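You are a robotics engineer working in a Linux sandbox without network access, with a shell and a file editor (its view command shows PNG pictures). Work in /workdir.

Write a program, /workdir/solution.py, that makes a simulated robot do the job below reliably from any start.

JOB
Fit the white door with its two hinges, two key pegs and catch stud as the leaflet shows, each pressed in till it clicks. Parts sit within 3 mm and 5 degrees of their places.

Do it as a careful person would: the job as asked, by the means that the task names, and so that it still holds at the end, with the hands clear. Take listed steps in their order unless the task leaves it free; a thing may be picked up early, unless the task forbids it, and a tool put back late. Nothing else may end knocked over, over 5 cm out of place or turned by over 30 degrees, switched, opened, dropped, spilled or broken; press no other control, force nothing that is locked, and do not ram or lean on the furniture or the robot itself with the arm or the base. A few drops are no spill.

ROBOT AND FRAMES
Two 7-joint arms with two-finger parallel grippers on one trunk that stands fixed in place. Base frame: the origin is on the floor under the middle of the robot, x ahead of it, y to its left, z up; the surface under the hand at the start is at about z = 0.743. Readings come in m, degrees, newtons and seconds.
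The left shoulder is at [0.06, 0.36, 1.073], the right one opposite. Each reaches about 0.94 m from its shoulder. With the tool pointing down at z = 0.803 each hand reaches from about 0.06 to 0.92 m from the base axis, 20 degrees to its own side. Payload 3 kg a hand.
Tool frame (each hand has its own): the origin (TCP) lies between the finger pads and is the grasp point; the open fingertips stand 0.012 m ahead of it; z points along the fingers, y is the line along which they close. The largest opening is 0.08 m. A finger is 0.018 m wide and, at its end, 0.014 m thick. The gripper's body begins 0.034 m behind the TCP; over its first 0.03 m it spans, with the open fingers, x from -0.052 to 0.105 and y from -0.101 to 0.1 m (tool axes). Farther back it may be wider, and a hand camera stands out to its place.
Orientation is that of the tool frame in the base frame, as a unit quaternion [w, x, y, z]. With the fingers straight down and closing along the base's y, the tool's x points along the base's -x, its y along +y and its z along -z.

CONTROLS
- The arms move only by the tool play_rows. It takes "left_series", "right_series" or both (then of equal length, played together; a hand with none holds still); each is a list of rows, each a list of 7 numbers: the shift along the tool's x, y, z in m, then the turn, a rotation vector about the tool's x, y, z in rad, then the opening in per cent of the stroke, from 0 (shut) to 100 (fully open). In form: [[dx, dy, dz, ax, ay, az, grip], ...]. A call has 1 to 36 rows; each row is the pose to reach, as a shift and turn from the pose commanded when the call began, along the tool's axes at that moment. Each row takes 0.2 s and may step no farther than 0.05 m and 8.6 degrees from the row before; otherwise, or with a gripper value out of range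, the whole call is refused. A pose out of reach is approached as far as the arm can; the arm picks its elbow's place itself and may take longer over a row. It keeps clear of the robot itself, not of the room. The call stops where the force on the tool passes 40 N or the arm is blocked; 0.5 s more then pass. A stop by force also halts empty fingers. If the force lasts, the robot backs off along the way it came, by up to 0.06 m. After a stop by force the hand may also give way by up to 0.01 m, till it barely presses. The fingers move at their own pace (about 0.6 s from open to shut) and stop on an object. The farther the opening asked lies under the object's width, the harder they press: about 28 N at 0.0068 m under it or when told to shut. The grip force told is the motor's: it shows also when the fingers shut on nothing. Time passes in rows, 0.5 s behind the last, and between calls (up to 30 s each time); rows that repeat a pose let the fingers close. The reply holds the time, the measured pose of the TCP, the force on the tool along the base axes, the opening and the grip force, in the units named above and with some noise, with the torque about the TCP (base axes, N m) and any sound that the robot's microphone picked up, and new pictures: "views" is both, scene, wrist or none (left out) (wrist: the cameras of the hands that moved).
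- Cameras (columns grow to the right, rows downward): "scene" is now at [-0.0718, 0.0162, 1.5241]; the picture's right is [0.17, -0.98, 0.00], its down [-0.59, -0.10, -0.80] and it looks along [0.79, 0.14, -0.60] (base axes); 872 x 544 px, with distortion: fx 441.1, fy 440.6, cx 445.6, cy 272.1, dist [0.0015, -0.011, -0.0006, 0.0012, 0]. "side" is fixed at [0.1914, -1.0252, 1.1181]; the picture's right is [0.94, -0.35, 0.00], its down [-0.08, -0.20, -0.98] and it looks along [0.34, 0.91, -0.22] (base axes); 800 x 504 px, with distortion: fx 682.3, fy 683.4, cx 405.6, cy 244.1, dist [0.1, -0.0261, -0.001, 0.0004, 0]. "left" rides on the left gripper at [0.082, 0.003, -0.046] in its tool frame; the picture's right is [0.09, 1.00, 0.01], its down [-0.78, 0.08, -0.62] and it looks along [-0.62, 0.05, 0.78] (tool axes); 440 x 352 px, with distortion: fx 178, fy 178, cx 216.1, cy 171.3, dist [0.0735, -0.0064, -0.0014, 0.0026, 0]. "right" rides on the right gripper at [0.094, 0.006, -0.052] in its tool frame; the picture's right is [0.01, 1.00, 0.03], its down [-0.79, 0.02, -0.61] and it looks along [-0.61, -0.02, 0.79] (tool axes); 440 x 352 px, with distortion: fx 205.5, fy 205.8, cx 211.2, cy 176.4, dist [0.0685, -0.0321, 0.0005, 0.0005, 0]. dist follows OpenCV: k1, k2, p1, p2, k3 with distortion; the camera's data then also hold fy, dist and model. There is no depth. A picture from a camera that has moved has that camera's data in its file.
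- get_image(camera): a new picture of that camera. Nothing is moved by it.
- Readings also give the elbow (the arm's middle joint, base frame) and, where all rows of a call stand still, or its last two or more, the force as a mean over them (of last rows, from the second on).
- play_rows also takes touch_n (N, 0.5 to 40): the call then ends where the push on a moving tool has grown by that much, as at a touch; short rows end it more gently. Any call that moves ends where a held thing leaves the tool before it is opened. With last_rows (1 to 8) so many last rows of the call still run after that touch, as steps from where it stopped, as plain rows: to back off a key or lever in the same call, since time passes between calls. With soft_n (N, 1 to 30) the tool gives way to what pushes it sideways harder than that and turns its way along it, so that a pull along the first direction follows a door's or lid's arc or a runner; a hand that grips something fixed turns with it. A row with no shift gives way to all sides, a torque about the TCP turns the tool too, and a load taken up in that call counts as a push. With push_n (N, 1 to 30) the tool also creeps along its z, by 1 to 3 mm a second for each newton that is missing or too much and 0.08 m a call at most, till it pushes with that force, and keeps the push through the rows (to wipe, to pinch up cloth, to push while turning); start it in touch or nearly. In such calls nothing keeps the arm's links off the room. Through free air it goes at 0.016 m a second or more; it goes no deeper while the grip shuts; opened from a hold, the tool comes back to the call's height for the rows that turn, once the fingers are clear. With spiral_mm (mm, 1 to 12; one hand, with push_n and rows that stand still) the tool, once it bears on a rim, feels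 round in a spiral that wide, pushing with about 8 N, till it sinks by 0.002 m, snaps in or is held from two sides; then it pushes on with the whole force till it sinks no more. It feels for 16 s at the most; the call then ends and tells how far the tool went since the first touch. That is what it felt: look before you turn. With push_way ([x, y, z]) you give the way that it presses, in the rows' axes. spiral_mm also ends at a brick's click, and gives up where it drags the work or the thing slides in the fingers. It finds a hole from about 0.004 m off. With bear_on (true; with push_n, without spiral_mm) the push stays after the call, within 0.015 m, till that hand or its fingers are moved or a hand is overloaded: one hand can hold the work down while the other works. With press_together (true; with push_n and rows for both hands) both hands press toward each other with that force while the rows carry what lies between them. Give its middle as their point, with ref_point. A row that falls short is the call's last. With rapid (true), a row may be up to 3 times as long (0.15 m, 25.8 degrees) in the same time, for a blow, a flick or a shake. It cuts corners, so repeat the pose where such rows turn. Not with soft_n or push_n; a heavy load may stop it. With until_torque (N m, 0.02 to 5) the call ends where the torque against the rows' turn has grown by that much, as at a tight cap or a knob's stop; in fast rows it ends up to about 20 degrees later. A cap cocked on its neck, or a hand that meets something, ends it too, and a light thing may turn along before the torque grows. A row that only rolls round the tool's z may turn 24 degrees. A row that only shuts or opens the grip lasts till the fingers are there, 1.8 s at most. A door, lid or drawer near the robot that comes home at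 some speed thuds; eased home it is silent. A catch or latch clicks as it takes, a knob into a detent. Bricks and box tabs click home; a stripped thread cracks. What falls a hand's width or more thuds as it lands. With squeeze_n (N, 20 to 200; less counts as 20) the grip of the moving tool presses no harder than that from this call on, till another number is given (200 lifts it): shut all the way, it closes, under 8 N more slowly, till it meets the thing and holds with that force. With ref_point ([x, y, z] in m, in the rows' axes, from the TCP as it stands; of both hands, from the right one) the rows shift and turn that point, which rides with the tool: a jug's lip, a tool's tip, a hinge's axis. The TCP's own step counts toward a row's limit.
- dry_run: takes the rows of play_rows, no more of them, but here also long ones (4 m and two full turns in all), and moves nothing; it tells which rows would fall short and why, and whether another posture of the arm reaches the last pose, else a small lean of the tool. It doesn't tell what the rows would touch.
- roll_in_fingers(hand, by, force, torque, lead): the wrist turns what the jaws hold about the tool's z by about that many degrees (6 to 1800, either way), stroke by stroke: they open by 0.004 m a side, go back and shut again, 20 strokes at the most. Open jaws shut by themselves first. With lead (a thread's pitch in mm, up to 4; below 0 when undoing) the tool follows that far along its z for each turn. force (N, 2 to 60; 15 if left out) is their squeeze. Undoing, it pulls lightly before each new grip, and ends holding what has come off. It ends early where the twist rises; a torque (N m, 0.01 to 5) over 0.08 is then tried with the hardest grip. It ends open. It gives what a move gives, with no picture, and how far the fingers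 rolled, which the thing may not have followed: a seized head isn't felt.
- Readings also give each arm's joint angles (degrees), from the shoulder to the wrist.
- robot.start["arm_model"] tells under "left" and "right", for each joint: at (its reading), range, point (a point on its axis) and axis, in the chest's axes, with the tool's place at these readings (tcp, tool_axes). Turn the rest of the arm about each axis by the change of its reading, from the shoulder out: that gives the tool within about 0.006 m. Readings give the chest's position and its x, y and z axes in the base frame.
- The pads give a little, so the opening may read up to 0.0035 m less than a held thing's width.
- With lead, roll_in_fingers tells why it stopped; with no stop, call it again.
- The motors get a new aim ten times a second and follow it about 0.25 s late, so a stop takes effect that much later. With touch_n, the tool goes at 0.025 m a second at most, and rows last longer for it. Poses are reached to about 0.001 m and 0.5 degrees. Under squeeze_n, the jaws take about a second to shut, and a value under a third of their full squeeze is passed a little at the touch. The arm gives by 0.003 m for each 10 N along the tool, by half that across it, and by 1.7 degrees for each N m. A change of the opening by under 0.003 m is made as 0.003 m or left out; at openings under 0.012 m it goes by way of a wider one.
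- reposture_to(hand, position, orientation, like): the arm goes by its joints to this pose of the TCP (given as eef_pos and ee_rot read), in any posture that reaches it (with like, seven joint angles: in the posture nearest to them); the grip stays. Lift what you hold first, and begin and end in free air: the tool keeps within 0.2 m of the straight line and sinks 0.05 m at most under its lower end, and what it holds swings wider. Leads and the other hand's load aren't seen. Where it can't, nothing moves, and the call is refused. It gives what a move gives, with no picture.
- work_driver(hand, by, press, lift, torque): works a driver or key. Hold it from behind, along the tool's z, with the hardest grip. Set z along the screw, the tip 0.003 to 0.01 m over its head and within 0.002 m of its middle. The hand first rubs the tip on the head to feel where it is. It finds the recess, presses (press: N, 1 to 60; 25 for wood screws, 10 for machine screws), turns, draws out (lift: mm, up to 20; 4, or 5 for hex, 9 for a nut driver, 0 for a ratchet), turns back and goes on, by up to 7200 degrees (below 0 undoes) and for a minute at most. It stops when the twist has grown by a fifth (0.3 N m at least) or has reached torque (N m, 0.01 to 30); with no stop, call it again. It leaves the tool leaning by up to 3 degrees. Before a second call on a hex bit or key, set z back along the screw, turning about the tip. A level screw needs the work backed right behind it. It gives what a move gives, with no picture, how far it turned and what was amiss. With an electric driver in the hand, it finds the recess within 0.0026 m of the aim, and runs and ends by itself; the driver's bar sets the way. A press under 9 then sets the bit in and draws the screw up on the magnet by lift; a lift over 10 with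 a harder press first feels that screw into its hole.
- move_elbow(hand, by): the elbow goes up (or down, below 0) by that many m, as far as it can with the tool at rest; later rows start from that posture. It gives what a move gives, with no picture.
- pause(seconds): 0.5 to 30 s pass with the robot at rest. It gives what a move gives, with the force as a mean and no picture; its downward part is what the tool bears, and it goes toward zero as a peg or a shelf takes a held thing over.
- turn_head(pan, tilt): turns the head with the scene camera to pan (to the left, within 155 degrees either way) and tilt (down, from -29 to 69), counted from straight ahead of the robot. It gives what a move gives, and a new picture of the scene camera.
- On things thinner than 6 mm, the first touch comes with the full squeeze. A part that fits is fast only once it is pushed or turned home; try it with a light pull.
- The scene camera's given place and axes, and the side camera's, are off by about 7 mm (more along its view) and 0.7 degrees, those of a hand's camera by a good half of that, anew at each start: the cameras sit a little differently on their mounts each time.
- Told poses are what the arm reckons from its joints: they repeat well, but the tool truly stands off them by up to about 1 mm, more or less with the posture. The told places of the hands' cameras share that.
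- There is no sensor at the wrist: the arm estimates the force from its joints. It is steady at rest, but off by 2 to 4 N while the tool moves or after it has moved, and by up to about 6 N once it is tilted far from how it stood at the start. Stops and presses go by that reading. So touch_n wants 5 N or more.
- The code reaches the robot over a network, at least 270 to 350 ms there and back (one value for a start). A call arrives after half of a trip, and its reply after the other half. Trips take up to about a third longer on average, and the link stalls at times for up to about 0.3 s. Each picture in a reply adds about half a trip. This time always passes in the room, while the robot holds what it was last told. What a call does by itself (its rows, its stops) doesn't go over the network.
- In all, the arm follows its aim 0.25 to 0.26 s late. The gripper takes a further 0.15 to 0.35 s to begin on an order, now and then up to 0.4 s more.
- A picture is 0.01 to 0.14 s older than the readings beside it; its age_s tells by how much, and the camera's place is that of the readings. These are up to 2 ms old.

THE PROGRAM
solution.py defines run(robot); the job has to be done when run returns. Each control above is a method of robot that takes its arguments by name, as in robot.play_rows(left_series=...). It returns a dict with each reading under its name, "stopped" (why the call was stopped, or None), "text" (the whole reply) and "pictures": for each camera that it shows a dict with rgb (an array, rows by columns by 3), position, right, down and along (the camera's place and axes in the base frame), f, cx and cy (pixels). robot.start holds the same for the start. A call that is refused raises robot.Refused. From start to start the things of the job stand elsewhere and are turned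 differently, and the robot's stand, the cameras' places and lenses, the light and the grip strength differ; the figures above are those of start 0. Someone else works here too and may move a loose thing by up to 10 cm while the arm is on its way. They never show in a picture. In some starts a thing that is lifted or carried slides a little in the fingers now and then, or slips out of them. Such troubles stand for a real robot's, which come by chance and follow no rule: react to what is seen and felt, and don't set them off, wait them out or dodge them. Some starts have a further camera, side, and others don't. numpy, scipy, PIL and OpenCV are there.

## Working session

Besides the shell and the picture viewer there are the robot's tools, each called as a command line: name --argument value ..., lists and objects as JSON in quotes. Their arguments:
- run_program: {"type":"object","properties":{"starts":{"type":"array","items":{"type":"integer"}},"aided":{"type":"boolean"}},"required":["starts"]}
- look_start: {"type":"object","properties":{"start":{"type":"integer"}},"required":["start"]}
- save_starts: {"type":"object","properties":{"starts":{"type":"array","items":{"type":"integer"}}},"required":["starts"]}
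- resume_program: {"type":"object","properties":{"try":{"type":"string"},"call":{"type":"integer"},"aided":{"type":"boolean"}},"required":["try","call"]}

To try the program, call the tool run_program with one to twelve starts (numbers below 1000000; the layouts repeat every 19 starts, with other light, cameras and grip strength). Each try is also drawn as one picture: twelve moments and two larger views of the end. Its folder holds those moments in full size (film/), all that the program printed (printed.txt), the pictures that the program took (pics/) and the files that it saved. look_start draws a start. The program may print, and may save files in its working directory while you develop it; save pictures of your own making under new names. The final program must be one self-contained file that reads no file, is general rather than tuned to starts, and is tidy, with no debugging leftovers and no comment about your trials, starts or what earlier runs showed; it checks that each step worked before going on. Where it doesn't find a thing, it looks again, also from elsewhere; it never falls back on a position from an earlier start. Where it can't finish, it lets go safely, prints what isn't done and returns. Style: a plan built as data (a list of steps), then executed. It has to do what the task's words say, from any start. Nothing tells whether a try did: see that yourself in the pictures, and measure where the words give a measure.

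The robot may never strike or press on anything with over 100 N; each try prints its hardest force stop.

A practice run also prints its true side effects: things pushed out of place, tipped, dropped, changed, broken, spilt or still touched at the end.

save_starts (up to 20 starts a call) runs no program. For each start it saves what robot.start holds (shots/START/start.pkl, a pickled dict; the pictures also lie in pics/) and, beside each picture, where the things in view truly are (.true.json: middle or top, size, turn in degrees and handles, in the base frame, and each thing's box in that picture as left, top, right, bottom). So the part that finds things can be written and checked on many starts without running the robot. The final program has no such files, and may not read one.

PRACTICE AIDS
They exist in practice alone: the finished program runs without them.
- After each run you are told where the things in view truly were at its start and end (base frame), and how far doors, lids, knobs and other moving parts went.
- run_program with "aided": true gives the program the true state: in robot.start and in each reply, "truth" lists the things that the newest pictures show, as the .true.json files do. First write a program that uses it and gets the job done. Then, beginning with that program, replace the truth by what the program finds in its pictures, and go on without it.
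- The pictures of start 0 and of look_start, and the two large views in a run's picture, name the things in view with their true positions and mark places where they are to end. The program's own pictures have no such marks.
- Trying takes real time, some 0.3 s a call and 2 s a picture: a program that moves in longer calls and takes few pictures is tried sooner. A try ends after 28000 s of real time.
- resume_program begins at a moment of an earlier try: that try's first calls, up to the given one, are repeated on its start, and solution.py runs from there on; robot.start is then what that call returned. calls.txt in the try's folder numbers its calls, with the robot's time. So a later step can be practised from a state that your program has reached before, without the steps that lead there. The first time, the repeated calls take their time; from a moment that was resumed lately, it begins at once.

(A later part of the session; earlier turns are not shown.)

```bash
cd /workdir && cat src/d_view.py src/e_find.py
```

```text
# ---------------------------------------------------------------- pictures

def told_camera(picture):
    pose = shift(*picture['position'])
    axes = np.transpose([picture['right'], picture['down'], picture['along']])
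    pose[:3, :3] = Rotation.from_matrix(axes).as_matrix()
    return pose


def sample(image, pixels, border=cv2.BORDER_REPLICATE):
    grid = np.asarray(pixels, np.float32)
    flat = grid.reshape(-1, grid.shape[-2], 2)
    return cv2.remap(image, flat, None, cv2.INTER_LINEAR, borderMode=border).reshape(grid.shape[:-1] + image.shape[2:])


class View:
    """A picture with its camera's pose and the boxes of the robot that may hide things in it."""

    def __init__(self, picture, pose):
        self.picture, self.pose, self.screens = picture, pose, []
        self.rgb = np.asarray(picture['rgb'], np.float32)
        self.grey = self.rgb.mean(2)
        self.size = np.array(self.grey.shape[::-1])
        self.focus = np.array([picture['f'], picture.get('fy', picture['f'])])
        self.centre = np.array([picture['cx'], picture['cy']])
        self.dist = np.array(picture.get('dist', np.zeros(5)), float)

    @property
    def eye(self):
        return self.pose[:3, 3]

    def project(self, points):
        local = (np.asarray(points) - self.eye) @ self.pose[:3, :3]
        flat = local[..., :2] / np.maximum(local[..., 2:], 1e-3)
        x, y = flat[..., 0], flat[..., 1]
        k1, k2, p1, p2, k3 = self.dist
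        r2 = x * x + y * y
        near = r2 < 3.3
        r2 = r2 * near
        gain = 1 + r2 * (k1 + r2 * (k2 + r2 * k3)) + 2 * near * (p1 * y + p2 * x)
        return np.stack([x * gain + p2 * r2, y * gain + p1 * r2], -1) * self.focus + self.centre

    def rays(self, pixels):
        flat = ((np.asarray(pixels, float) - self.centre) / self.focus).reshape(-1, 1, 2)
        flat = cv2.undistortPoints(flat, np.eye(3), self.dist).reshape(np.shape(pixels))
        return flat @ self.pose[:3, :2].T + self.pose[:3, 2]

    def on_level(self, pixels, z):
        rays = self.rays(pixels)
        return self.eye + rays * ((z - self.eye[2]) / np.minimum(rays[..., 2:], -1e-3))

    def shows(self, points, boxes=()):
        """Which points are in the picture and not behind the robot or the boxes."""
        pixels = self.project(points)
        seen = ((pixels > 3) & (pixels < self.size - 4)).all(-1)
        for box in (*self.screens, *boxes):
            seen &= ~box.hides(self.eye, points)
        return seen


def level_grid(xs, ys, z, cell):
    x, y = np.meshgrid(np.arange(*xs, cell), np.arange(*ys, cell), indexing='ij')
    return np.stack([x, y, np.full_like(x, z)], -1)


# ---------------------------------------------------------------- finding the door

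def spot_door(view, height):
    """The door's rough pose in the view's frame and how well it matches, for a table at that height."""
    cell = 0.004
    grid = level_grid((0.2, 1.3), (-0.8, 0.8), height + DOOR_TOP, cell)
    white = np.sqrt(sample(view.rgb.min(2), view.project(grid)))
    patch = level_grid((-0.22, 0.221), (-0.28, 0.281), 0, cell)

    def detail(image):
        return cv2.GaussianBlur(image, (0, 0), 1) - cv2.GaussianBlur(image, (0, 0), 4)

    seen, best = detail(white), (-1, None)
    for yaw, scale in itertools.product(range(-36, 37, 2), (0.98, 1.02)):
        local = apply(turn(Z, -yaw), patch) * scale
        drawing = (DOOR.distance(local + MM * Z) < 0).astype(np.float32)
        for x, y, bore in HOLES:
            drawing[length(local[..., :2] - (x, y)) < bore / 2] = 0
        match = cv2.matchTemplate(seen, detail(drawing), cv2.TM_CCOEFF_NORMED)
        i, j = np.unravel_index(match.argmax(), match.shape)
        if match[i, j] > best[0]:
            middle = grid[i, j] - patch[0, 0]
            best = match[i, j], shift(*middle[:2], height) @ turn(Z, yaw)
    return best


def hole_rim(hole, grow=0.0, count=24):
    angles = np.linspace(0, 2 * np.pi, count, endpoint=False)
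    ring = np.stack([np.cos(angles), np.sin(angles), 0 * angles], 1)
    return np.array([hole[0], hole[1], DOOR_TOP]) + ring * (hole[2] / 2 + grow)


def find_holes(view, slack):
    """The door's open holes in the view, as pairs of bench point and pixel."""
    cell = MM
    grid = level_grid((-0.16, 0.16), (-0.24, 0.24), DOOR_TOP, cell)
    flat = sample(view.grey, view.project(grid))
    dark = 1 - flat / np.maximum(cv2.morphologyEx(flat, cv2.MORPH_CLOSE, np.ones((45, 45))), 1)
    shown = [hole for hole in HOLES if view.shows(hole_rim(hole, 0.005)).all()]
    if len(shown) < 2:
        return []
    pattern = np.zeros_like(dark)
    for x, y, bore in shown:
        out = length(grid[..., :2] - (x, y)) - bore / 2
        for zone, sign in (((out < 0) & (out > -0.006), 1), ((out > 0) & (out < 0.004), -1)):
            pattern[zone] += sign / zone.sum()
    pad = int(slack / cell)
    match = cv2.matchTemplate(np.pad(dark, pad), pattern, cv2.TM_CCORR)
    offset = (np.array(np.unravel_index(match.argmax(), match.shape)) - pad) * cell
    pairs = []
    for hole in shown:
        centre = hole_centre(view, hole + np.r_[offset, 0])
        if centre is not None:
            pairs.append((np.r_[hole[:2], DOOR_TOP], view.project(np.r_[centre, DOOR_TOP])))
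    return pairs


def hole_centre(view, hole):
    """Where on the door's top the view shows the middle of a hole that is expected near there."""
    hole, bore = np.array(hole), hole[2]
    for reach in (0.004, 0.003, 0.0025):
        steps = np.linspace(-reach, reach, 33)
        spokes = np.stack([hole_rim(hole, max(s, -hole[2] / 2)) for s in steps], 1)
        shades = sample(view.grey, view.project(spokes))
        inner, outer = shades.min(1), np.median(shades.max(1))
        if np.median(inner) > 0.72 * outer:
            return None
        level = (outer + np.minimum(shades[:, 5], np.median(inner) * 1.3))[:, None] / 2
        past = (shades > level) & (np.arange(33) > shades.argmin(1)[:, None].clip(0, 16))
        k = past.argmax(1).clip(1, 32)
        rows = np.arange(len(k))
        share = ((level[:, 0] - shades[rows, k - 1]) / (shades[rows, k] - shades[rows, k - 1] + 1e-6)).clip(0, 1)
        rim = (spokes[rows, k - 1] + share[:, None] * (spokes[rows, k] - spokes[rows, k - 1]))[:, :2]
        fit = least_squares(lambda h: (length(rim - h[:2] * MM) - h[2] * MM / 2) / MM, hole / MM,
                            loss='cauchy', f_scale=0.4)
        hole = fit.x * MM
    round_enough = np.quantile(np.abs(fit.fun), 0.85) < 0.6 and abs(hole[2] - bore) < 0.0015 + 0.05 * bore
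    return hole[:2] if round_enough else None


def calibrate(views, bench, trust=(4, 0.5)):
    """Fits the bench's pose and the error of the camera's mounting to the holes in the views.

    Returns both poses, the number of holes used and their misfit in pixels.
    """
    told = [told_camera(view.picture) for view in views]
    values = np.zeros(10)

    def place(values):
        frame, fix = bench @ nudge([*values[:3], 0, 0, values[3]]), nudge(values[4:])
        for view, camera in zip(views, told):
            view.pose = inverse(frame) @ camera @ fix
        return frame, fix

    def misfit(values):
        place(values)
        errors = [(view.project([p for p, _ in pairs]) - [q for _, q in pairs]).ravel() / 0.3
                  for view, pairs in zip(views, found) if pairs]
        return np.concatenate([*errors, values[:4] / 30, values[4:] / np.repeat(trust, 3)])

    for slack in (0.03, 0.006):
        place(values)
        found = [find_holes(view, slack) for view in views]
        values = least_squares(misfit, values, loss='soft_l1', f_scale=2).x
    errors = misfit(values)[:-10] * 0.3
    return *place(values), len(errors) // 2, np.quantile(np.abs(errors), 0.8) if len(errors) else np.inf


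# ---------------------------------------------------------------- finding the fittings

def ramp(values, zero, one):
    return np.clip((values - zero) / (one - zero), 0, 1)


def door_white(views):
    """The colour that the door has in these views, scaled to a green of one."""
    points = level_grid((-0.11, 0.11), (-0.19, 0.19), DOOR_TOP, 0.01).reshape(-1, 3)
    colours = np.vstack([sample(view.rgb, view.project(points))[view.shows(points)] for view in views])
    colours = colours[colours.max(1) <= max(240, np.quantile(colours.max(1), 0.1))]
    return np.median((colours + 1) / (colours[:, 1:2] + 1), axis=0)


def read_cues(view, white, covers):
    """Tells for each pixel whether bare table or door is expected there, and how much it looks like each kind."""
    size = tuple(int(n) for n in view.size)
    pixels = np.stack(np.meshgrid(np.arange(0.5, size[0], 2), np.arange(0.5, size[1], 2)), -1)
    low, high = view.on_level(pixels, 0), view.on_level(pixels, DOOR_TOP)
    door = DOOR.distance(high - 0.005 * Z) < -0.002
    for x, y, bore in HOLES:
        door &= length(high[..., :2] - (x, y)) > bore / 2 + 0.002
    table = ((low[..., 0] > TABLE_FRONT + 0.004) & (low[..., 0] < 0.4) & (np.abs(low[..., 1] + 0.1) < 0.595)
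             & ~DOOR.grown(0.002).hides(view.eye, low))
    ground = np.where(door[..., None], high, low)
    bare = view.shows(ground, [box.grown(0.002) for box in (*JIG, *covers)])
    door, table = (cv2.resize((zone & bare).astype(np.uint8), size, interpolation=cv2.INTER_NEAREST) > 0
                   for zone in (door, table))
    colour = cv2.GaussianBlur(view.rgb, (0, 0), 0.6) / white.astype(np.float32) + 6
    red, tone = np.log(colour[..., 0] / colour[..., 1]), np.ones(door.shape, np.float32)
    grey = np.zeros_like(tone)
    for zone in (door, table):
        if zone.sum() > 200:
            level = np.where(zone, colour[..., 1] / np.median(colour[zone, 1]), 1)
            small = np.clip(100 * level[::4, ::4], 0, 255).astype(np.uint8)
            nearest = ndimage.distance_transform_edt(~zone[::4, ::4], return_distances=False, return_indices=True)
            small = cv2.medianBlur(np.where(zone[::4, ::4], small, cv2.medianBlur(small, 21)[tuple(nearest)]), 25)
            tone[zone] = (100 * level / np.maximum(cv2.resize(small, size), 1))[zone]
    if table.sum() > 200:
        grey = table * ramp(red / min(np.median(red[table]), -0.15), 0.65, 0.25)
    wood, dark = ramp(red, 0.06, 0.22), ramp(tone, 0.75, 0.45)
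    other = ramp(red, 0.34, 0.22)
    view.known = (door | table).astype(np.float32)
    view.cues = {PEG: wood,
                 STUD: np.maximum(dark, grey * ramp(tone, 1.0, 0.8)) * (1 - wood),
                 HINGE: np.maximum.reduce([grey, ramp(tone, 1.3, 1.7), dark * (0.5 + 0.5 * door)]) * other}


def outline(view, kind, pose, count=270):
    """Points on the part's outline in the view (in the part's frame), with their outward normals in the picture."""
    corners = np.split(view.project(apply(pose, kind.points)), np.cumsum([len(p) for p in kind.pieces])[:-1])
    shapes = list(zip(range(len(corners)), kind.pieces, corners))
    if kind.creased:
        bar = kind.boxes[0]
        eye = apply(inverse(pose @ bar.pose), view.eye)
        facing = np.abs(eye) > bar.half + 0.2 * length(eye)
        axis = np.argmax(np.where(facing, np.sign(eye) * pose[2, :3], -2))
        face = np.sign(kind.pieces[0][:, axis] - bar.pose[axis, 3]) == np.sign(eye[axis])
        shapes.append((0, kind.pieces[0][face], corners[0][face]))
    starts, ends, normals, owners, planes = [], [], [], [], []
    for k, piece, pixels in shapes:
        hull = cv2.convexHull(pixels.astype(np.float32), returnPoints=False).ravel()
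        sides = pixels[np.roll(hull, -1)] - pixels[hull]
        starts.append(piece[hull])
        ends.append(piece[np.roll(hull, -1)])
        normals.append(sides[:, ::-1] * (1, -1))
        owners.append(np.full(len(hull), k))
        outward = normals[-1] / (length(sides)[:, None] + 1e-9)
        planes.append((k, outward, (outward * pixels[hull]).sum(1)))
    starts, ends, normals, owners = (np.concatenate(x) for x in (starts, ends, normals, owners))
    run = np.cumsum(length(normals))
    marks = np.linspace(0, run[-1], count, endpoint=False)
    side = np.searchsorted(run, marks, side='right')
    share = 1 - (run[side] - marks) / length(normals[side])
    points = starts[side] + share[:, None] * (ends[side] - starts[side])
    pixels, keep = view.project(apply(pose, points)), np.ones(len(points), bool)
    for k, outward, offsets in planes:
        keep &= (owners[side] == k) | ((pixels @ outward.T - offsets).max(1) > 0.15)
    return points[keep], (normals[side] / length(normals[side])[:, None])[keep]


def trace(view, kind, pose, covers, reach, by_colour):
    """Seeks the part's true outline across the expected one.

    Returns the outline's points and normals, where each was found, how clear its edge is and how well its colours fit.
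    """
    points, normals = outline(view, kind, pose)
    toward = view.eye - apply(pose, kind.middle)
    seen = view.shows(apply(pose, points) + 0.02 * toward, covers)
    points, normals = points[seen], normals[seen]
    if len(points) < 8:
        return None
    reach = max(reach * view.focus[0] / length(toward), 1.5)
    steps = 0.5 * np.arange(-int(2 * reach) - 6, int(2 * reach) + 7)
    lines = view.project(apply(pose, points))[:, None] + steps[:, None] * normals[:, None]
    along = normals[:, None, ::-1] * (1, -1)
    colours = np.log(np.mean([sample(view.rgb, lines + k * along) for k in (-1, 0, 1)], axis=0) + 60)
    edge = length(ndimage.gaussian_filter1d(colours, 1.2, axis=1, order=1)) / 0.03
    known = sample(view.known, lines)
    cue = (sample(view.cues[kind].astype(np.float32), lines) - 0.5) * known
    contrast = ndimage.correlate1d(cue, [1] * 6 + [0] + [-1] * 6, axis=1, mode='nearest') / 6
    merit = np.tanh(edge / 3) * (1 + 0.6 * contrast) + by_colour * contrast
    merit *= np.exp(-0.5 * (steps / reach) ** 2) * (np.abs(steps) <= reach)
    rows, k = np.arange(len(points)), merit.argmax(1).clip(2, len(steps) - 3)
    k += np.stack([edge[rows, k + n] for n in (-1, 0, 1)]).argmax(0) - 1
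    before, peak, after = (edge[rows, k + n] for n in (-1, 0, 1))
    finer = np.clip((after - before) / (2 * np.maximum(2 * peak - before - after, 1e-6)), -1, 1)
    found = lines[rows, k] + 0.5 * finer[:, None] * normals
    return points, normals, found, np.tanh(peak), contrast[:, len(steps) // 2], seen.mean()


def fit_part(views, part, covers, freedom, frame=None, reaches=(6, 4, 2.5, 1.5)):
    """Moves the part till its outline matches the views.

    `freedom` tells how far (mm, degrees) it may go along and about the axes of `frame`.
    """
    frame = shift(*part.middle) if frame is None else frame
    freedom, local = np.array(freedom, float), inverse(frame) @ part.pose
    free, values = np.flatnonzero(freedom), np.zeros(6)

    def misfit(values):
        pose = frame @ nudge(values) @ local
        return np.concatenate([((view.project(apply(pose, t[0])) - t[2]) * t[1]).sum(1) for view, t in traces])

    for reach in reaches:
        pose = frame @ nudge(values) @ local
        traces = [(view, trace(view, part.kind, pose, covers, reach * MM, 0.2 * max(reach - 2, 0))) for view in views]
        traces = [(view, t) for view, t in traces if t]
        if not traces:
            return Part(part.kind, part.pose, part.rest, 0.0)
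        clear = np.concatenate([t[3] for _, t in traces])
        errors = misfit(values)
        slopes = np.stack([(misfit(values + 0.1 * np.eye(6)[k]) - errors) / 0.1 for k in free], 1)
        change, prior = np.zeros(len(free)), 1 / freedom[free] ** 2
        for scale in (1, 0.6, 0.4, 0.3):
            weights = clear / (1 + ((errors + slopes @ change) / (scale * reach)) ** 2)
            change = -np.linalg.solve((slopes.T * weights) @ slopes + np.diag(prior),
                                      (slopes.T * weights) @ errors + prior * values[free])
        values[free] += change
    on_edge = np.mean(clear * np.exp(-0.5 * (misfit(values) / 0.6) ** 2))
    in_colour = np.concatenate([t[4] for _, t in traces]).mean()
    amount = min(1.0, sum(t[5] for _, t in traces) / 0.6)
    return Part(part.kind, frame @ nudge(values) @ local, part.rest, amount * (on_edge + in_colour) / 2)


def likely_places(views, kind, xs, ys, count):
    """The resting parts that best explain the colours seen within these bounds."""
    cell, pad = 0.002, 0.06
    grid = level_grid((xs[0] - pad, xs[1] + pad), (ys[0] - pad, ys[1] + pad), 0, cell)
    grid[DOOR.distance(grid + MM * Z) < 0, 2] = (PANEL_TOP + DOOR_TOP) / 2
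    places = []
    for rest, pose in enumerate(kind.rests):
        standing = abs(pose[2, 2]) > 0.9
        total, weight = 0, 0.7
        for height in (0.1, 0.5, 0.8) if standing else (0.55,):
            points = grid + height * apply(pose, kind.points)[:, 2].max() * Z
            for view in views:
                pixels = view.project(points)
                known = sample(view.known, pixels, cv2.BORDER_CONSTANT)
                total, weight = total + known * sample(view.cues[kind].astype(np.float32), pixels), weight + known
        yaws, matches = range(0, 360, 30 if standing else 10), []
        for yaw in yaws:
            shape = np.zeros((61, 61), np.uint8)
            for piece in kind.pieces[:1] if standing and kind is HINGE else kind.pieces:
                corners = (apply(turn(Z, yaw) @ pose, piece)[:, 1::-1] + pad) / cell
                cv2.fillConvexPoly(shape, cv2.convexHull((16 * corners).astype(np.int32)), 1, shift=4)
            ring = cv2.dilate(shape, np.ones((7, 7))) - shape
            stencil = (shape / shape.sum() - 0.7 * ring / ring.sum()).astype(np.float32)
            matches.append(cv2.matchTemplate(total / weight, stencil, cv2.TM_CCORR))
        best, best_yaw = np.max(matches, axis=0), np.argmax(matches, axis=0)
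        peaks = np.argwhere((best == ndimage.maximum_filter(best, 9)) & (best > 0.15))
        for i, j in sorted(peaks, key=lambda ij: -best[tuple(ij)])[:count]:
            x, y = grid[i, j, :2] + pad
            flips = (0, 180) if not standing else (0, 60, 120, 180, 240, 300) if kind is HINGE else (0,)
            places += [Part(kind, kind.resting(x, y, yaws[best_yaw[i, j]] + flip, rest), rest) for flip in flips]
    return places


def overlap(a, b):
    """Whether two parts would have to share their room."""
    cores = [np.vstack([apply(box.pose, np.outer((-0.6, 0, 0.6), Z * box.half)) for box in part.boxes()])
             for part in (a, b)]
    return min(clearance(cores[0][None], b.boxes())[0], clearance(cores[1][None], a.boxes())[0]) < -MM


def find_parts(views, kinds, xs, ys, covers, count=4):
    """The resting parts of these kinds within the bounds, the clearest first."""
    fits = []
    for kind in kinds:
        for guess in likely_places(views, kind, xs, ys, count):
            near = sorted((view for view in views if view.shows(guess.middle)),
                          key=lambda view: length(view.eye - guess.middle))
            fits.append(fit_part(near[:4], guess, covers, (10, 10, 1, 0, 0, 25)))
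    parts = []
    for part in sorted(fits, key=lambda part: -part.score):
        if part.score > LEAST_SCORE and not any(overlap(part, other) for other in parts):
            parts.append(part)
    return parts


def find_leaflet(views):
    """The pose of the middle of the leaflet's lower edge."""
    board = turn(Y, LEAFLET_LEAN)
    rim = [((0, y, 0), -Z) for y in np.linspace(-0.2, 0.2, 21)]
    rim += [((0, 0.21 * side, z), side * Y) for z in np.linspace(0.01, 0.2, 8) for side in (-1, 1)]
    points, outward = (np.array(x, float) for x in zip(*rim))
    whites = [np.log(view.rgb.min(2) + 30) for view in views]

    def merit(guesses, width):
        poses = np.array([shift(x, y) @ turn(Z, yaw) @ board for x, y, yaw in guesses])
        inside, outside = (apply(poses, points + s * width * outward) for s in (-1, 1))
        total = 0
        for view, white in zip(views, whites):
            seen = view.shows(apply(poses, points), [DOOR.grown(0.002)]) & ~DOOR.hides(view.eye, outside)
            step = sample(white, view.project(inside)) - sample(white, view.project(outside))
            total = total + (seen * np.clip(step, -0.5, 0.5)).sum(1)
        return total

    best = np.array([0.23, 0, 0])
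    for counts, steps in (((11, 5, 6), (0.01, 0.04, 3)), ((2, 5, 2), (0.004, 0.008, 1)), ((2, 2, 2), (0.001, 0.003, 0.3))):
        guesses = best + np.array(list(itertools.product(*(range(-n, n + 1) for n in counts)))) * steps
        best = guesses[merit(guesses, 0.002 + steps[0]).argmax()]
    return shift(*best[:2]) @ turn(Z, best[2])
```

```bash
cd /workdir && cat dev/util.py dev/logs.py dev/t_find.py
```

```text
import numpy as np, cv2, pickle, json, glob
from lib0 import *
def proj(c,P):
    P=np.asarray(P,float)-c['position']
    z=P@c['along']; x=P@c['right']/z; y=P@c['down']/z
    k1,k2,p1,p2,k3=c['dist']; r2=x*x+y*y; d=1+k1*r2+k2*r2**2+k3*r2**3
    u=c['f']*(x*d+2*p1*x*y+p2*(r2+2*x*x))+c['cx']; v=c['fy']*(y*d+p1*(r2+2*y*y)+2*p2*x*y)+c['cy']
    bad=(z<=0)|(r2>3)
    return np.stack([np.where(bad,-99,u),np.where(bad,-99,v)],-1)
def ray(c,uv):
    K=np.array([[c['f'],0,c['cx']],[0,c['fy'],c['cy']],[0,0,1]])
    n=cv2.undistortPoints(np.array(uv,float).reshape(-1,1,2),K,np.array(c['dist'])).reshape(-1,2)
    return n[:,:1]*c['right']+n[:,1:]*c['down']+c['along']
def onz(c,uv,z):
    d=ray(c,uv); return c['position']+d*((z-c['position'][2])/d[:,2:])
def truth(s):
    T={}
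    for f in glob.glob(f'/workdir/shots/{s}/pics/*.true.json'):
        for t in json.load(open(f))['things']: T[(t['name'],tuple(t['centre']))]=t
    return list(T.values())
def start(s): return pickle.load(open(f'/workdir/shots/{s}/start.pkl','rb'))
def doorpose(s):
    d=[t for t in truth(s%19) if 'door' in t['name']][0]
    return np.array([*d['centre'][:2],d['foot_top_z'][0]]),rot(Z,d['yaw']+90)
def ortho(c,o,R,xr,yr,z,res):
    xs=np.arange(xr[1],xr[0],-res); ys=np.arange(yr[1],yr[0],-res)
    G=np.stack([*np.meshgrid(xs,ys,indexing='ij'),np.full((len(xs),len(ys)),z)],-1)
    uv=proj(c,G@R.T+o).astype(np.float32)
    return cv2.remap(c['rgb'][:,:,::-1].copy(),uv[...,0],uv[...,1],cv2.INTER_CUBIC)
import pickle,glob
from core import *
def load(s):
    f=(glob.glob(f'/workdir/runs/00[678]_start{s}/log.pkl'))[0]
    log=pickle.load(open(f,'rb'))
    for h in('left','right'):
        for k in('cal','survey','close'):
            vs=[]
            for pic,pose,sc in log[h][k]:
                v=View(pic,pose); v.screens=[Box(*b) for b in sc]; vs.append(v)
            log[h][k]=vs
    if s in(7,14):
        d=log['right']; old=[v.pose for v in d['cal']]
        b,fix,n,e=calibrate(d['cal'],log['left']['bench'])
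        for v in d['survey']+d['close']:
            v.pose=inverse(b)@told_camera(v.picture)@fix
        for v in d['cal']+d['survey']+d['close']: v.screens=[x.moved(inverse(b)@d['bench']) for x in v.screens]
        d['bench'],d['fix']=b,fix
    return log
def plane(v,pose,xs,ys,cell):
    g=level_grid(xs,ys,0,cell)
    uv=v.project(apply(pose,g)).astype(np.float32)
    return cv2.remap(np.ascontiguousarray(v.picture['rgb'][:,:,::-1]),uv,None,cv2.INTER_CUBIC)
def montage(ims,cols,name='a'):
    H=max(i.shape[0] for i in ims);W=max(i.shape[1] for i in ims)
    ims=[cv2.copyMakeBorder(np.ascontiguousarray(i),0,H-i.shape[0],0,W-i.shape[1],0) for i in ims]
    while len(ims)%cols: ims.append(ims[0]*0)
    cv2.imwrite(f'/workdir/pics/{name}.png',np.vstack([np.hstack(ims[i:i+cols]) for i in range(0,len(ims),cols)]))
S=list(range(19))
def old(n,log,run='003_start1'):
    r=pickle.load(open(glob.glob(f'/workdir/runs/{run}/{n}*.pkl')[0],'rb'))
    h,pic=list(r['pictures'].items())[0]
    return View(pic,inverse(log[h]['bench'])@told_camera(pic)@log[h]['fix'])
def gridded(im,xs,ys,cell,step=0.005):
    im=im.copy()
    for x in np.arange(np.ceil(xs[0]/step)*step,xs[1],step):
        r=int(round((x-xs[0])/cell)); cv2.putText(im,'%d'%round(x*1000),(0,r+4),0,0.35,(0,255,255))
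        for y in np.arange(np.ceil(ys[0]/step)*step,ys[1],step):
            c=int(round((y-ys[0])/cell)); cv2.circle(im,(c,r),1,(0,0,255)); cv2.putText(im,'%d'%round(y*1000),(c-8,10),0,0.35,(0,255,255))
    return im
def draw(v,parts,r=55,sc=3,covers=()):
    c=v.project(parts[0].middle)
    M=np.array([[sc,0,sc*(r-c[0])],[0,sc,sc*(r-c[1])]])
    im=cv2.warpAffine(np.ascontiguousarray(v.picture['rgb'][:,:,::-1]),M,(2*r*sc,2*r*sc),flags=cv2.INTER_CUBIC)
    for p,col in zip(parts,[(0,0,255),(255,255,0),(255,0,255)]):
        pts,_=outline(v,p.kind,p.pose); P=apply(p.pose,pts); P=P[v.shows(P,covers)]
        for q in v.project(P):
            q=((q-c+r)*sc).round().astype(int)
            if (q>=0).all() and (q<2*r*sc).all(): im[q[1],q[0]]=col; im[q[1],q[0]-1]=col
    return im
from logs import *
import time,sys
ims=[];cu=[]
for s in S:
    log=load(s)
    t=time.time(); lf=find_leaflet([v for h in('left','right') for v in (log[h]['cal'][0],log[h]['survey'][1])])
    print('start',s,'leaflet',lf[:2,3].round(3),heading(lf[:3,0]).round(1),round(time.time()-t,1))
    for h,kinds,ys in(('right',[STUD,PEG],(-0.5,0.0)),('left',[HINGE],(0,0.5))):
        d=log[h]; w=door_white(d['cal']); t=time.time()
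        cov=[LEAFLET.moved(lf)]
        for v in d['survey']+d['close']: v.screens=[b.grown(0.002) for b in v.screens]; read_cues(v,w,cov)
        t1=time.time()
        ps=find_parts(d['survey'],kinds,(-0.21,0.28),ys,cov+JIG+RAILS)
        t2=time.time()
        tr=[(x['name'],apply(inverse(d['bench']),x['centre'])) for x in log['truth'] if x['name'] in [k.name for k in kinds]]
        out=''
        for p in ps:
            k=np.argmin([length(c-p.middle)+(n!=p.kind.name) for n,c in tr])
            f=fit_part(d['close'][2*k:2*k+2],p,cov+JIG+RAILS,(10,10,2,0,0,25))
            ok=length(tr[k][1]-p.middle)<0.006
            out+=f" | {p.kind.name[-4:]}{p.rest} {p.score:.2f}"+(f" {f.score:.2f} {((f.middle-tr[k][1])/MM).round(1)} {gap(f.pose,p.pose)[1]:.0f}" if ok else ' FALSE')
            if ok and s in(0,2,13,14): ims+=[draw(v,[f],50,2) for v in d['close'][2*k:2*k+2]]
        print('  ',round(t1-t,1),round(t2-t1,1),out)
        if s in(2,14):
            v=d['survey'][0]; cu+=[v.picture['rgb'][...,::-1],(np.stack([v.cues[k] for k in(STUD,HINGE,PEG)],-1)*v.known[...,None]*255+(1-v.known[...,None])*80).astype(np.uint8)]
montage(ims,10,'a'); montage(cu,4,'b')
```

View /workdir/start0/pics/000_scene.png

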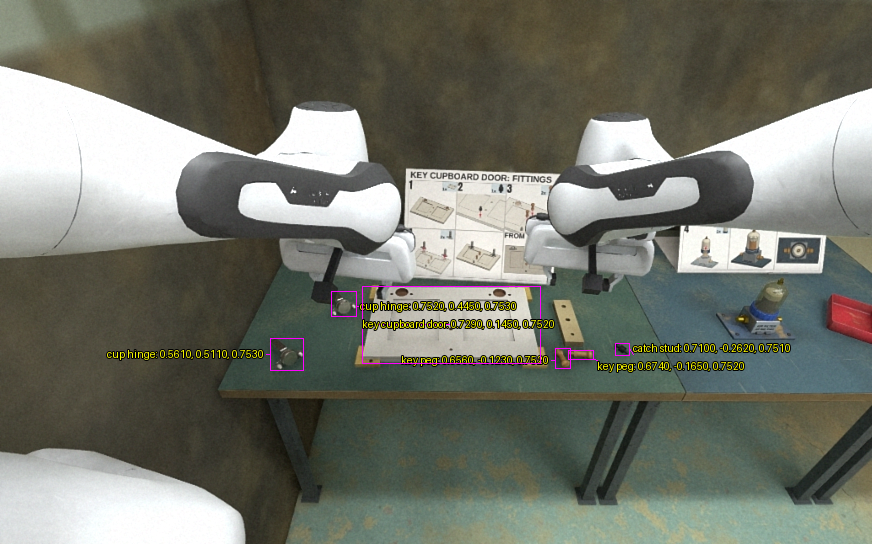

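```bash
cd /workdir && ls pics runs/003_start1 runs/003_start1/pics runs/004_start1/pics | head -100; cat src/[a-e]_*.py > dev/core.py; cd dev && time python t_find.py
```

```text
pics:
a.png
b.png
c.png
m0.png
m12.png
m18.png
m6.png

runs/003_start1:
calls.txt
film
film.png
pics
printed.txt
r00_away.pkl
r01_leaf.pkl
r02_leaf.pkl
r03_leaf.pkl
r04_leaf.pkl
r05_door.pkl
r06_door.pkl
r07_tud.pkl
r08_peg.pkl
r09_peg.pkl
r10_block.pkl
r11_hinge.pkl
r12_hinge.pkl
r13_hinge.pkl
r14_hinge.pkl
r15_hinge.pkl
r16_hinge.pkl
r17_hinge.pkl
r18_hinge.pkl
r19_hinge.pkl
solution.py

runs/003_start1/pics:
000_left.json
000_left.png
000_right.json
000_right.png
000_scene.json
000_scene.png
000_side.json
000_side.png
001_left.json
001_left.png
002_right.json
002_right.png
004_right.json
004_right.png
005_right.json
005_right.png
006_right.json
006_right.png
009_right.json
009_right.png
010_right.json
010_right.png
013_right.json
013_right.png
014_right.json
014_right.png
016_right.json
016_right.png
017_right.json
017_right.png
020_left.json
020_left.png
021_left.json
021_left.png
022_left.json
022_left.png
024_left.json
024_left.png
025_left.json
025_left.png
026_left.json
026_left.png
028_left.json
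028_left.png
029_left.json
029_left.png
031_left.json
031_left.png

runs/004_start1/pics:
000_left.json
000_left.png
000_right.json
000_right.png
000_scene.json
000_scene.png
000_side.json
000_side.png
007_right.json
007_right.png
009_right.json
009_right.png
start 0 leaflet [ 0.175 -0.077] -2.6 1.0
   0.9 0.6  | stud0 0.76 0.80 [ 0.4 -0.3 -0.4] 0 |  peg0 0.76 0.79 [0.6 0.5 0.3] 0 |  peg0 0.71 0.75 [0.4 0.2 1.3] 0 | stud0 0.25 FALSE | stud0 0.22 FALSE
   0.7 1.1  | inge0 0.55 0.53 [-0.3 -0.3 -1.7] 0 | inge0 0.52 0.55 [ 0.3 -0.9 -1.8] 0
start 1 leaflet [ 0.223 -0.029] 3.7 0.9
   0.9 0.5  | stud0 0.74 0.76 [ 0.6  0.1 -1.7] 0 |  peg0 0.74 0.68 [ 0.9  0.1 -1.4] 0 |  peg0 0.67 0.73 [ 0.3  0.7 -1.9] 1 | stud0 0.35 FALSE | stud0 0.30 FALSE | stud0 0.24 FALSE
   0.7 1.3  | inge0 0.54 0.48 [ 0.3  0.3 -0.9] 0 | inge0 0.52 0.53 [ 1.5  0.6 -0.9] 1 | inge2 0.23 FALSE
start 2 leaflet [ 0.175 -0.018] 6.4 1.0
   1.0 0.7  |  peg0 0.77 0.71 [ 0.4 -0.   0.5] 1 | stud0 0.74 0.78 [-0.1  0.1 -0.9] 0 |  peg0 0.68 0.61 [-0.   0.4  0.1] 1 | stud0 0.27 FALSE | stud0 0.26 FALSE
   0.7 1.3  | inge0 0.55 0.52 [ 1.3 -1.1 -3.3] 0 | inge0 0.53 0.52 [-0.3  0.2  0.4] 0 | inge2 0.25 FALSE
start 3 leaflet [ 0.204 -0.035] 4.3 0.9
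   0.9 0.6  | stud0 0.84 0.83 [ 0.5  0.8 -0.5] 1 |  peg0 0.76 0.79 [ 0.3  0.3 -1.5] 0 |  peg0 0.69 0.73 [ 0.1  0.7 -2. ] 1 | stud0 0.27 FALSE | stud0 0.27 FALSE
   0.7 1.4  | inge0 0.56 0.47 [ 1.8 -1.1 -2.6] 1 | inge0 0.54 0.48 [ 1.2  0.7 -2.2] 0 | inge2 0.20 FALSE
start 4 leaflet [ 0.223 -0.056] 2.6 0.9
   0.9 0.5  | stud0 0.62 0.58 [-0.2  0.4 -0.6] 0 |  peg0 0.56 0.64 [ 0.3  1.  -1. ] 0 |  peg0 0.50 0.57 [ 0.1 -0.1 -0.4] 1 | stud0 0.30 FALSE
   0.7 1.2  | inge0 0.57 0.51 [-0.1  0.4 -0.8] 0 | inge0 0.56 0.54 [ 1.1  0.1 -0.1] 0
start 5 leaflet [ 0.175 -0.053] -0.4 1.0
   0.9 0.6  |  peg0 0.80 0.82 [ 0.5  0.2 -0.3] 0 |  peg0 0.76 0.83 [ 0.8  0.7 -2.2] 0 | stud0 0.74 0.75 [ 0.4  0.5 -0.6] 0 |  peg1 0.41 FALSE | stud0 0.24 FALSE | stud0 0.22 FALSE
   0.7 1.3  | inge0 0.52 0.50 [-0.2 -1.3  0.9] 0 | inge0 0.41 0.44 [-0.1  0.9  0.5] 1
start 6 leaflet [0.224 0.109] -3.4 1.0
   1.0 0.6  |  peg0 0.68 0.78 [-0.2  1.5  0.3] 1 | stud0 0.68 0.57 [0.1 1.  0.9] 2 |  peg0 0.64 0.70 [-0.3  0.9  0. ] 0 |  peg1 0.36 FALSE |  peg1 0.27 FALSE | stud0 0.24 FALSE | stud0 0.23 FALSE | stud0 0.23 FALSE
   0.7 1.3  | inge0 0.60 0.55 [ 1.2 -0.7  1.8] 0 | inge0 0.48 0.50 [ 2.5 -0.7 -0.5] 1
start 7 leaflet [0.219 0.043] 0.4 0.9
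   0.9 0.5  |  peg0 0.85 0.83 [ 1.6 -0.3 -0.8] 0 | stud0 0.77 0.77 [ 0.4 -0.2  0.4] 1 |  peg0 0.71 0.74 [ 0.  -0.1 -1.7] 0 | stud0 0.24 FALSE | stud0 0.20 FALSE
   0.7 1.3  | inge0 0.59 0.57 [ 1.3 -1.  -1.2] 0 | inge0 0.47 0.44 [-0.1 -1.3 -0.7] 0 | inge2 0.23 FALSE
start 8 leaflet [0.194 0.128] -8.0 0.9
   0.9 0.6  |  peg0 0.71 0.74 [-0.  -0.1 -1.8] 0 |  peg0 0.70 0.74 [-0.   0.1 -2.6] 0 | stud0 0.68 0.72 [-0.1  0.4 -2.6] 0 |  peg1 0.31 FALSE
   0.7 1.2  | inge0 0.60 0.52 [ 1.1 -0.2 -2.8] 0 | inge0 0.56 0.55 [-0.6 -0.3 -0.5] 0
start 9 leaflet [ 0.189 -0.011] -12.0 0.9
   0.9 0.7  | stud0 0.75 0.68 [ 0.2  0.7 -1.5] 0 |  peg0 0.71 0.78 [ 0.4  0.3 -0.8] 0 |  peg0 0.68 0.71 [ 0.2 -0.6 -0.3] 1 | stud0 0.28 FALSE | stud0 0.28 FALSE
   0.7 1.2  | inge0 0.56 0.55 [-0.3 -0.2 -1.5] 1 | inge0 0.49 0.41 [ 0.3  0.  -0.6] 0
start 10 leaflet [ 0.238 -0.051] 1.0 0.9
   0.9 0.6  |  peg0 0.85 0.82 [ 1.3 -0.1  0.1] 0 |  peg0 0.80 0.83 [-0.1 -0.1  0.5] 0 | stud0 0.79 0.76 [-0.   0.1 -0. ] 0 | stud0 0.27 FALSE |  peg1 0.25 FALSE | stud0 0.23 FALSE
   0.7 1.0  | inge0 0.58 0.50 [ 1.3  0.  -2.1] 0 | inge0 0.46 0.44 [ 0.9 -0.7 -2.1] 0
start 11 leaflet [ 0.216 -0.117] -2.6 0.9
   0.9 0.5  |  peg0 0.77 0.79 [ 0.3  0.5 -0.3] 0 |  peg0 0.72 0.75 [-0.5 -0.  -0.3] 0 | stud0 0.72 0.70 [ 0.5  0.  -0.1] 0 | stud0 0.34 FALSE | stud0 0.28 FALSE | stud0 0.23 FALSE
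   0.7 1.2  | inge0 0.65 0.55 [ 0.1  0.2 -2.5] 0 | inge0 0.48 0.49 [ 0.2  0.6 -1.3] 0
start 12 leaflet [ 0.165 -0.027] 1.3 0.9
   0.9 0.5  | stud0 0.77 0.69 [0.9 0.1 0.9] 0 |  peg0 0.70 0.77 [-0.5 -0.4  1.2] 0 |  peg0 0.62 0.65 [0.7 0.5 0.4] 0 | stud0 0.20 FALSE
   0.7 1.0  | inge0 0.56 0.50 [-1.1 -1.1  1.8] 1 | inge0 0.51 0.43 [-0.1  0.4 -1.2] 0
start 13 leaflet [ 0.21  -0.091] -9.4 1.0
   0.9 0.6  |  peg0 0.73 0.69 [ 1.7  0.6 -0.4] 0 |  peg0 0.72 0.76 [-0.1  1.4 -0.6] 0 | stud0 0.67 0.60 [ 0.1  0.8 -0.1] 1 | stud0 0.30 FALSE | stud0 0.22 FALSE |  peg1 0.21 FALSE
   0.7 1.2  | inge0 0.59 0.53 [ 0.4  0.1 -3.5] 0 | inge0 0.51 0.48 [ 0.6 -1.  -1.8] 1
start 14 leaflet [ 0.226 -0.032] 9.4 0.9
   0.9 0.6  |  peg0 0.84 0.75 [ 0.2 -1.5  1.2] 0 |  peg0 0.75 0.74 [ 0.3 -1.5  1.3] 0 | stud0 0.73 0.71 [-0.6 -0.8  0.6] 0 | stud0 0.35 FALSE | stud0 0.23 FALSE
   0.7 1.3  | inge0 0.58 0.52 [ 1.5 -0.1  1. ] 0 | inge0 0.43 0.41 [ 0.5 -2.3  1.4] 0
start 15 leaflet [ 0.217 -0.011] -1.4 0.9
   0.9 0.5  | stud0 0.82 0.82 [-1.   0.1  1.6] 1 |  peg0 0.70 0.72 [-0.5 -1.  -1.3] 1 |  peg0 0.65 0.76 [ 0.1 -0.3 -0.8] 1 | stud0 0.32 FALSE | stud0 0.32 FALSE |  peg1 0.25 FALSE | stud0 0.21 FALSE
   0.7 1.3  | inge0 0.50 0.50 [-0.2 -0.1 -2.4] 1 | inge0 0.46 0.46 [ 0.7  0.1 -2.7] 1
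start 16 leaflet [ 0.164 -0.016] 2.6 0.9
   0.9 0.6  | stud0 0.78 0.79 [ 0.3  0.5 -0.3] 0 |  peg0 0.69 0.74 [ 0.6  1.  -1.2] 0 |  peg0 0.56 0.66 [ 1.1 -0.5 -2.2] 0 | stud0 0.28 FALSE
   0.7 1.2  | inge0 0.56 0.52 [ 0.3  0.5 -1.2] 0 | inge0 0.47 0.47 [-0.2  0.  -0.3] 0 | inge2 0.21 FALSE
start 17 leaflet [0.194 0.053] 3.4 0.9
   0.9 0.5  | stud0 0.81 0.73 [ 0.6 -0.7  0.1] 0 |  peg0 0.75 0.81 [0.3 0.2 0.8] 0 |  peg0 0.69 0.74 [-0.1 -0.7  0.7] 0 | stud0 0.31 FALSE | stud0 0.24 FALSE | stud0 0.22 FALSE
   0.7 1.2  | inge0 0.58 0.55 [ 1.3  0.5 -0.9] 0 | inge0 0.57 0.50 [-0.4 -0.3 -0.2] 0
start 18 leaflet [0.188 0.091] 12.4 0.9
   0.9 0.5  | stud0 0.75 0.67 [-0.  -0.3 -0.1] 1 |  peg0 0.72 0.72 [-0.2 -0.2  0.5] 0 |  peg0 0.72 0.73 [ 0.2 -0.7  1.1] 0 | stud0 0.22 FALSE
   0.7 1.3  | inge0 0.58 0.51 [-0.3 -0.2  1.3] 0 | inge0 0.53 0.52 [ 0.3 -0.1 -0.1] 1
real	1m28.607s
user	1m28.527s
sys	0m0.528s
```

View /workdir/pics/a.png

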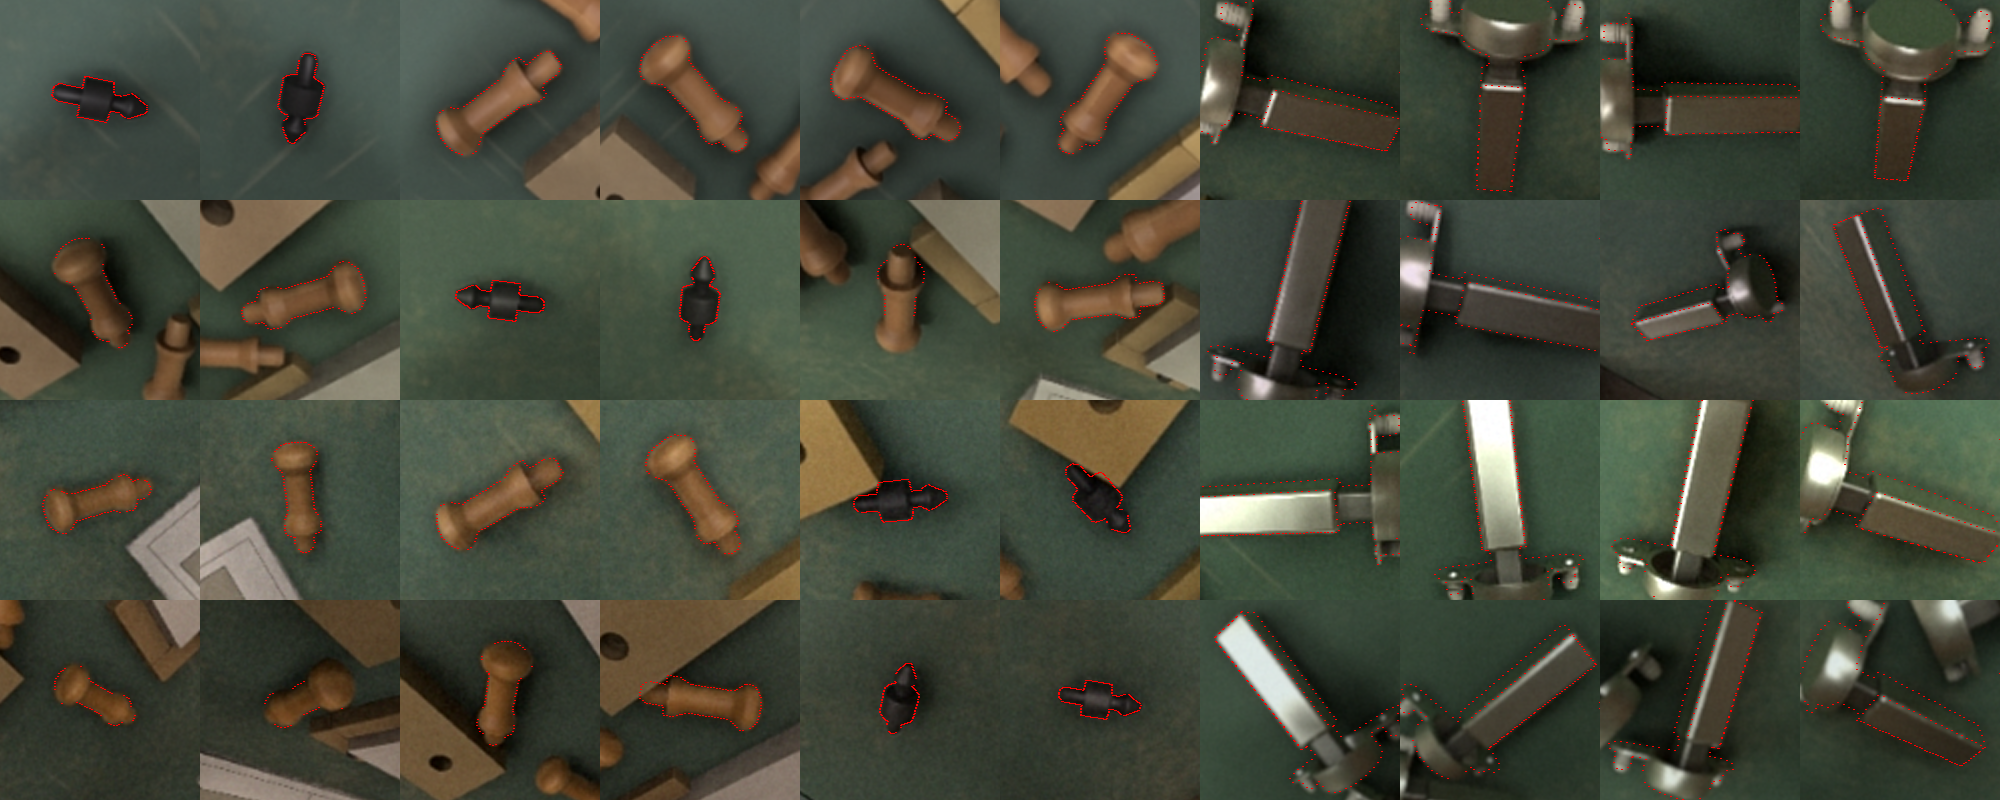

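```bash
cd /workdir && python -c "
import cv2,glob,numpy as np
fs=['runs/003_start1/pics/%s.png'%n for n in ['002_right','004_right','005_right','006_right','020_left','021_left','022_left','024_left','025_left','026_left','028_left','029_left']]
ims=[cv2.imread(f) for f in fs]
cv2.imwrite('pics/c.png',np.vstack([np.hstack(ims[i:i+4]) for i in range(0,12,4)]))
"; cat shots/0/pics/000_scene.true.json | head -80
```

```text
{"time_s": 0.0, "things": [{"name": "catch stud", "centre": [0.71, -0.262, 0.751], "size": [0.016, 0.016, 0.037], "yaw": 93.0, "tilt": 90, "foot_top_z": [0.743, 0.759], "box": [615, 343, 629, 355]}, {"name": "key peg", "centre": [0.674, -0.165, 0.752], "size": [0.021, 0.021, 0.053], "yaw": 175.0, "tilt": 87, "foot_top_z": [0.738, 0.766], "box": [568, 350, 593, 359]}, {"name": "key peg", "centre": [0.656, -0.123, 0.752], "size": [0.021, 0.021, 0.053], "yaw": 103.0, "tilt": 87, "foot_top_z": [0.738, 0.766], "box": [555, 348, 570, 368]}, {"name": "cup hinge", "centre": [0.561, 0.511, 0.753], "size": [0.068, 0.034, 0.087], "yaw": 144.0, "tilt": 103, "foot_top_z": [0.726, 0.779], "box": [270, 338, 303, 370]}, {"name": "cup hinge", "centre": [0.752, 0.445, 0.753], "size": [0.068, 0.034, 0.087], "yaw": 130.0, "tilt": 103, "foot_top_z": [0.726, 0.779], "box": [331, 291, 356, 316]}, {"name": "key cupboard door", "centre": [0.729, 0.145, 0.752], "size": [0.4, 0.25, 0.018], "yaw": -80.0, "tilt": 0, "foot_top_z": [0.743, 0.761], "box": [362, 286, 540, 363]}]}
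```

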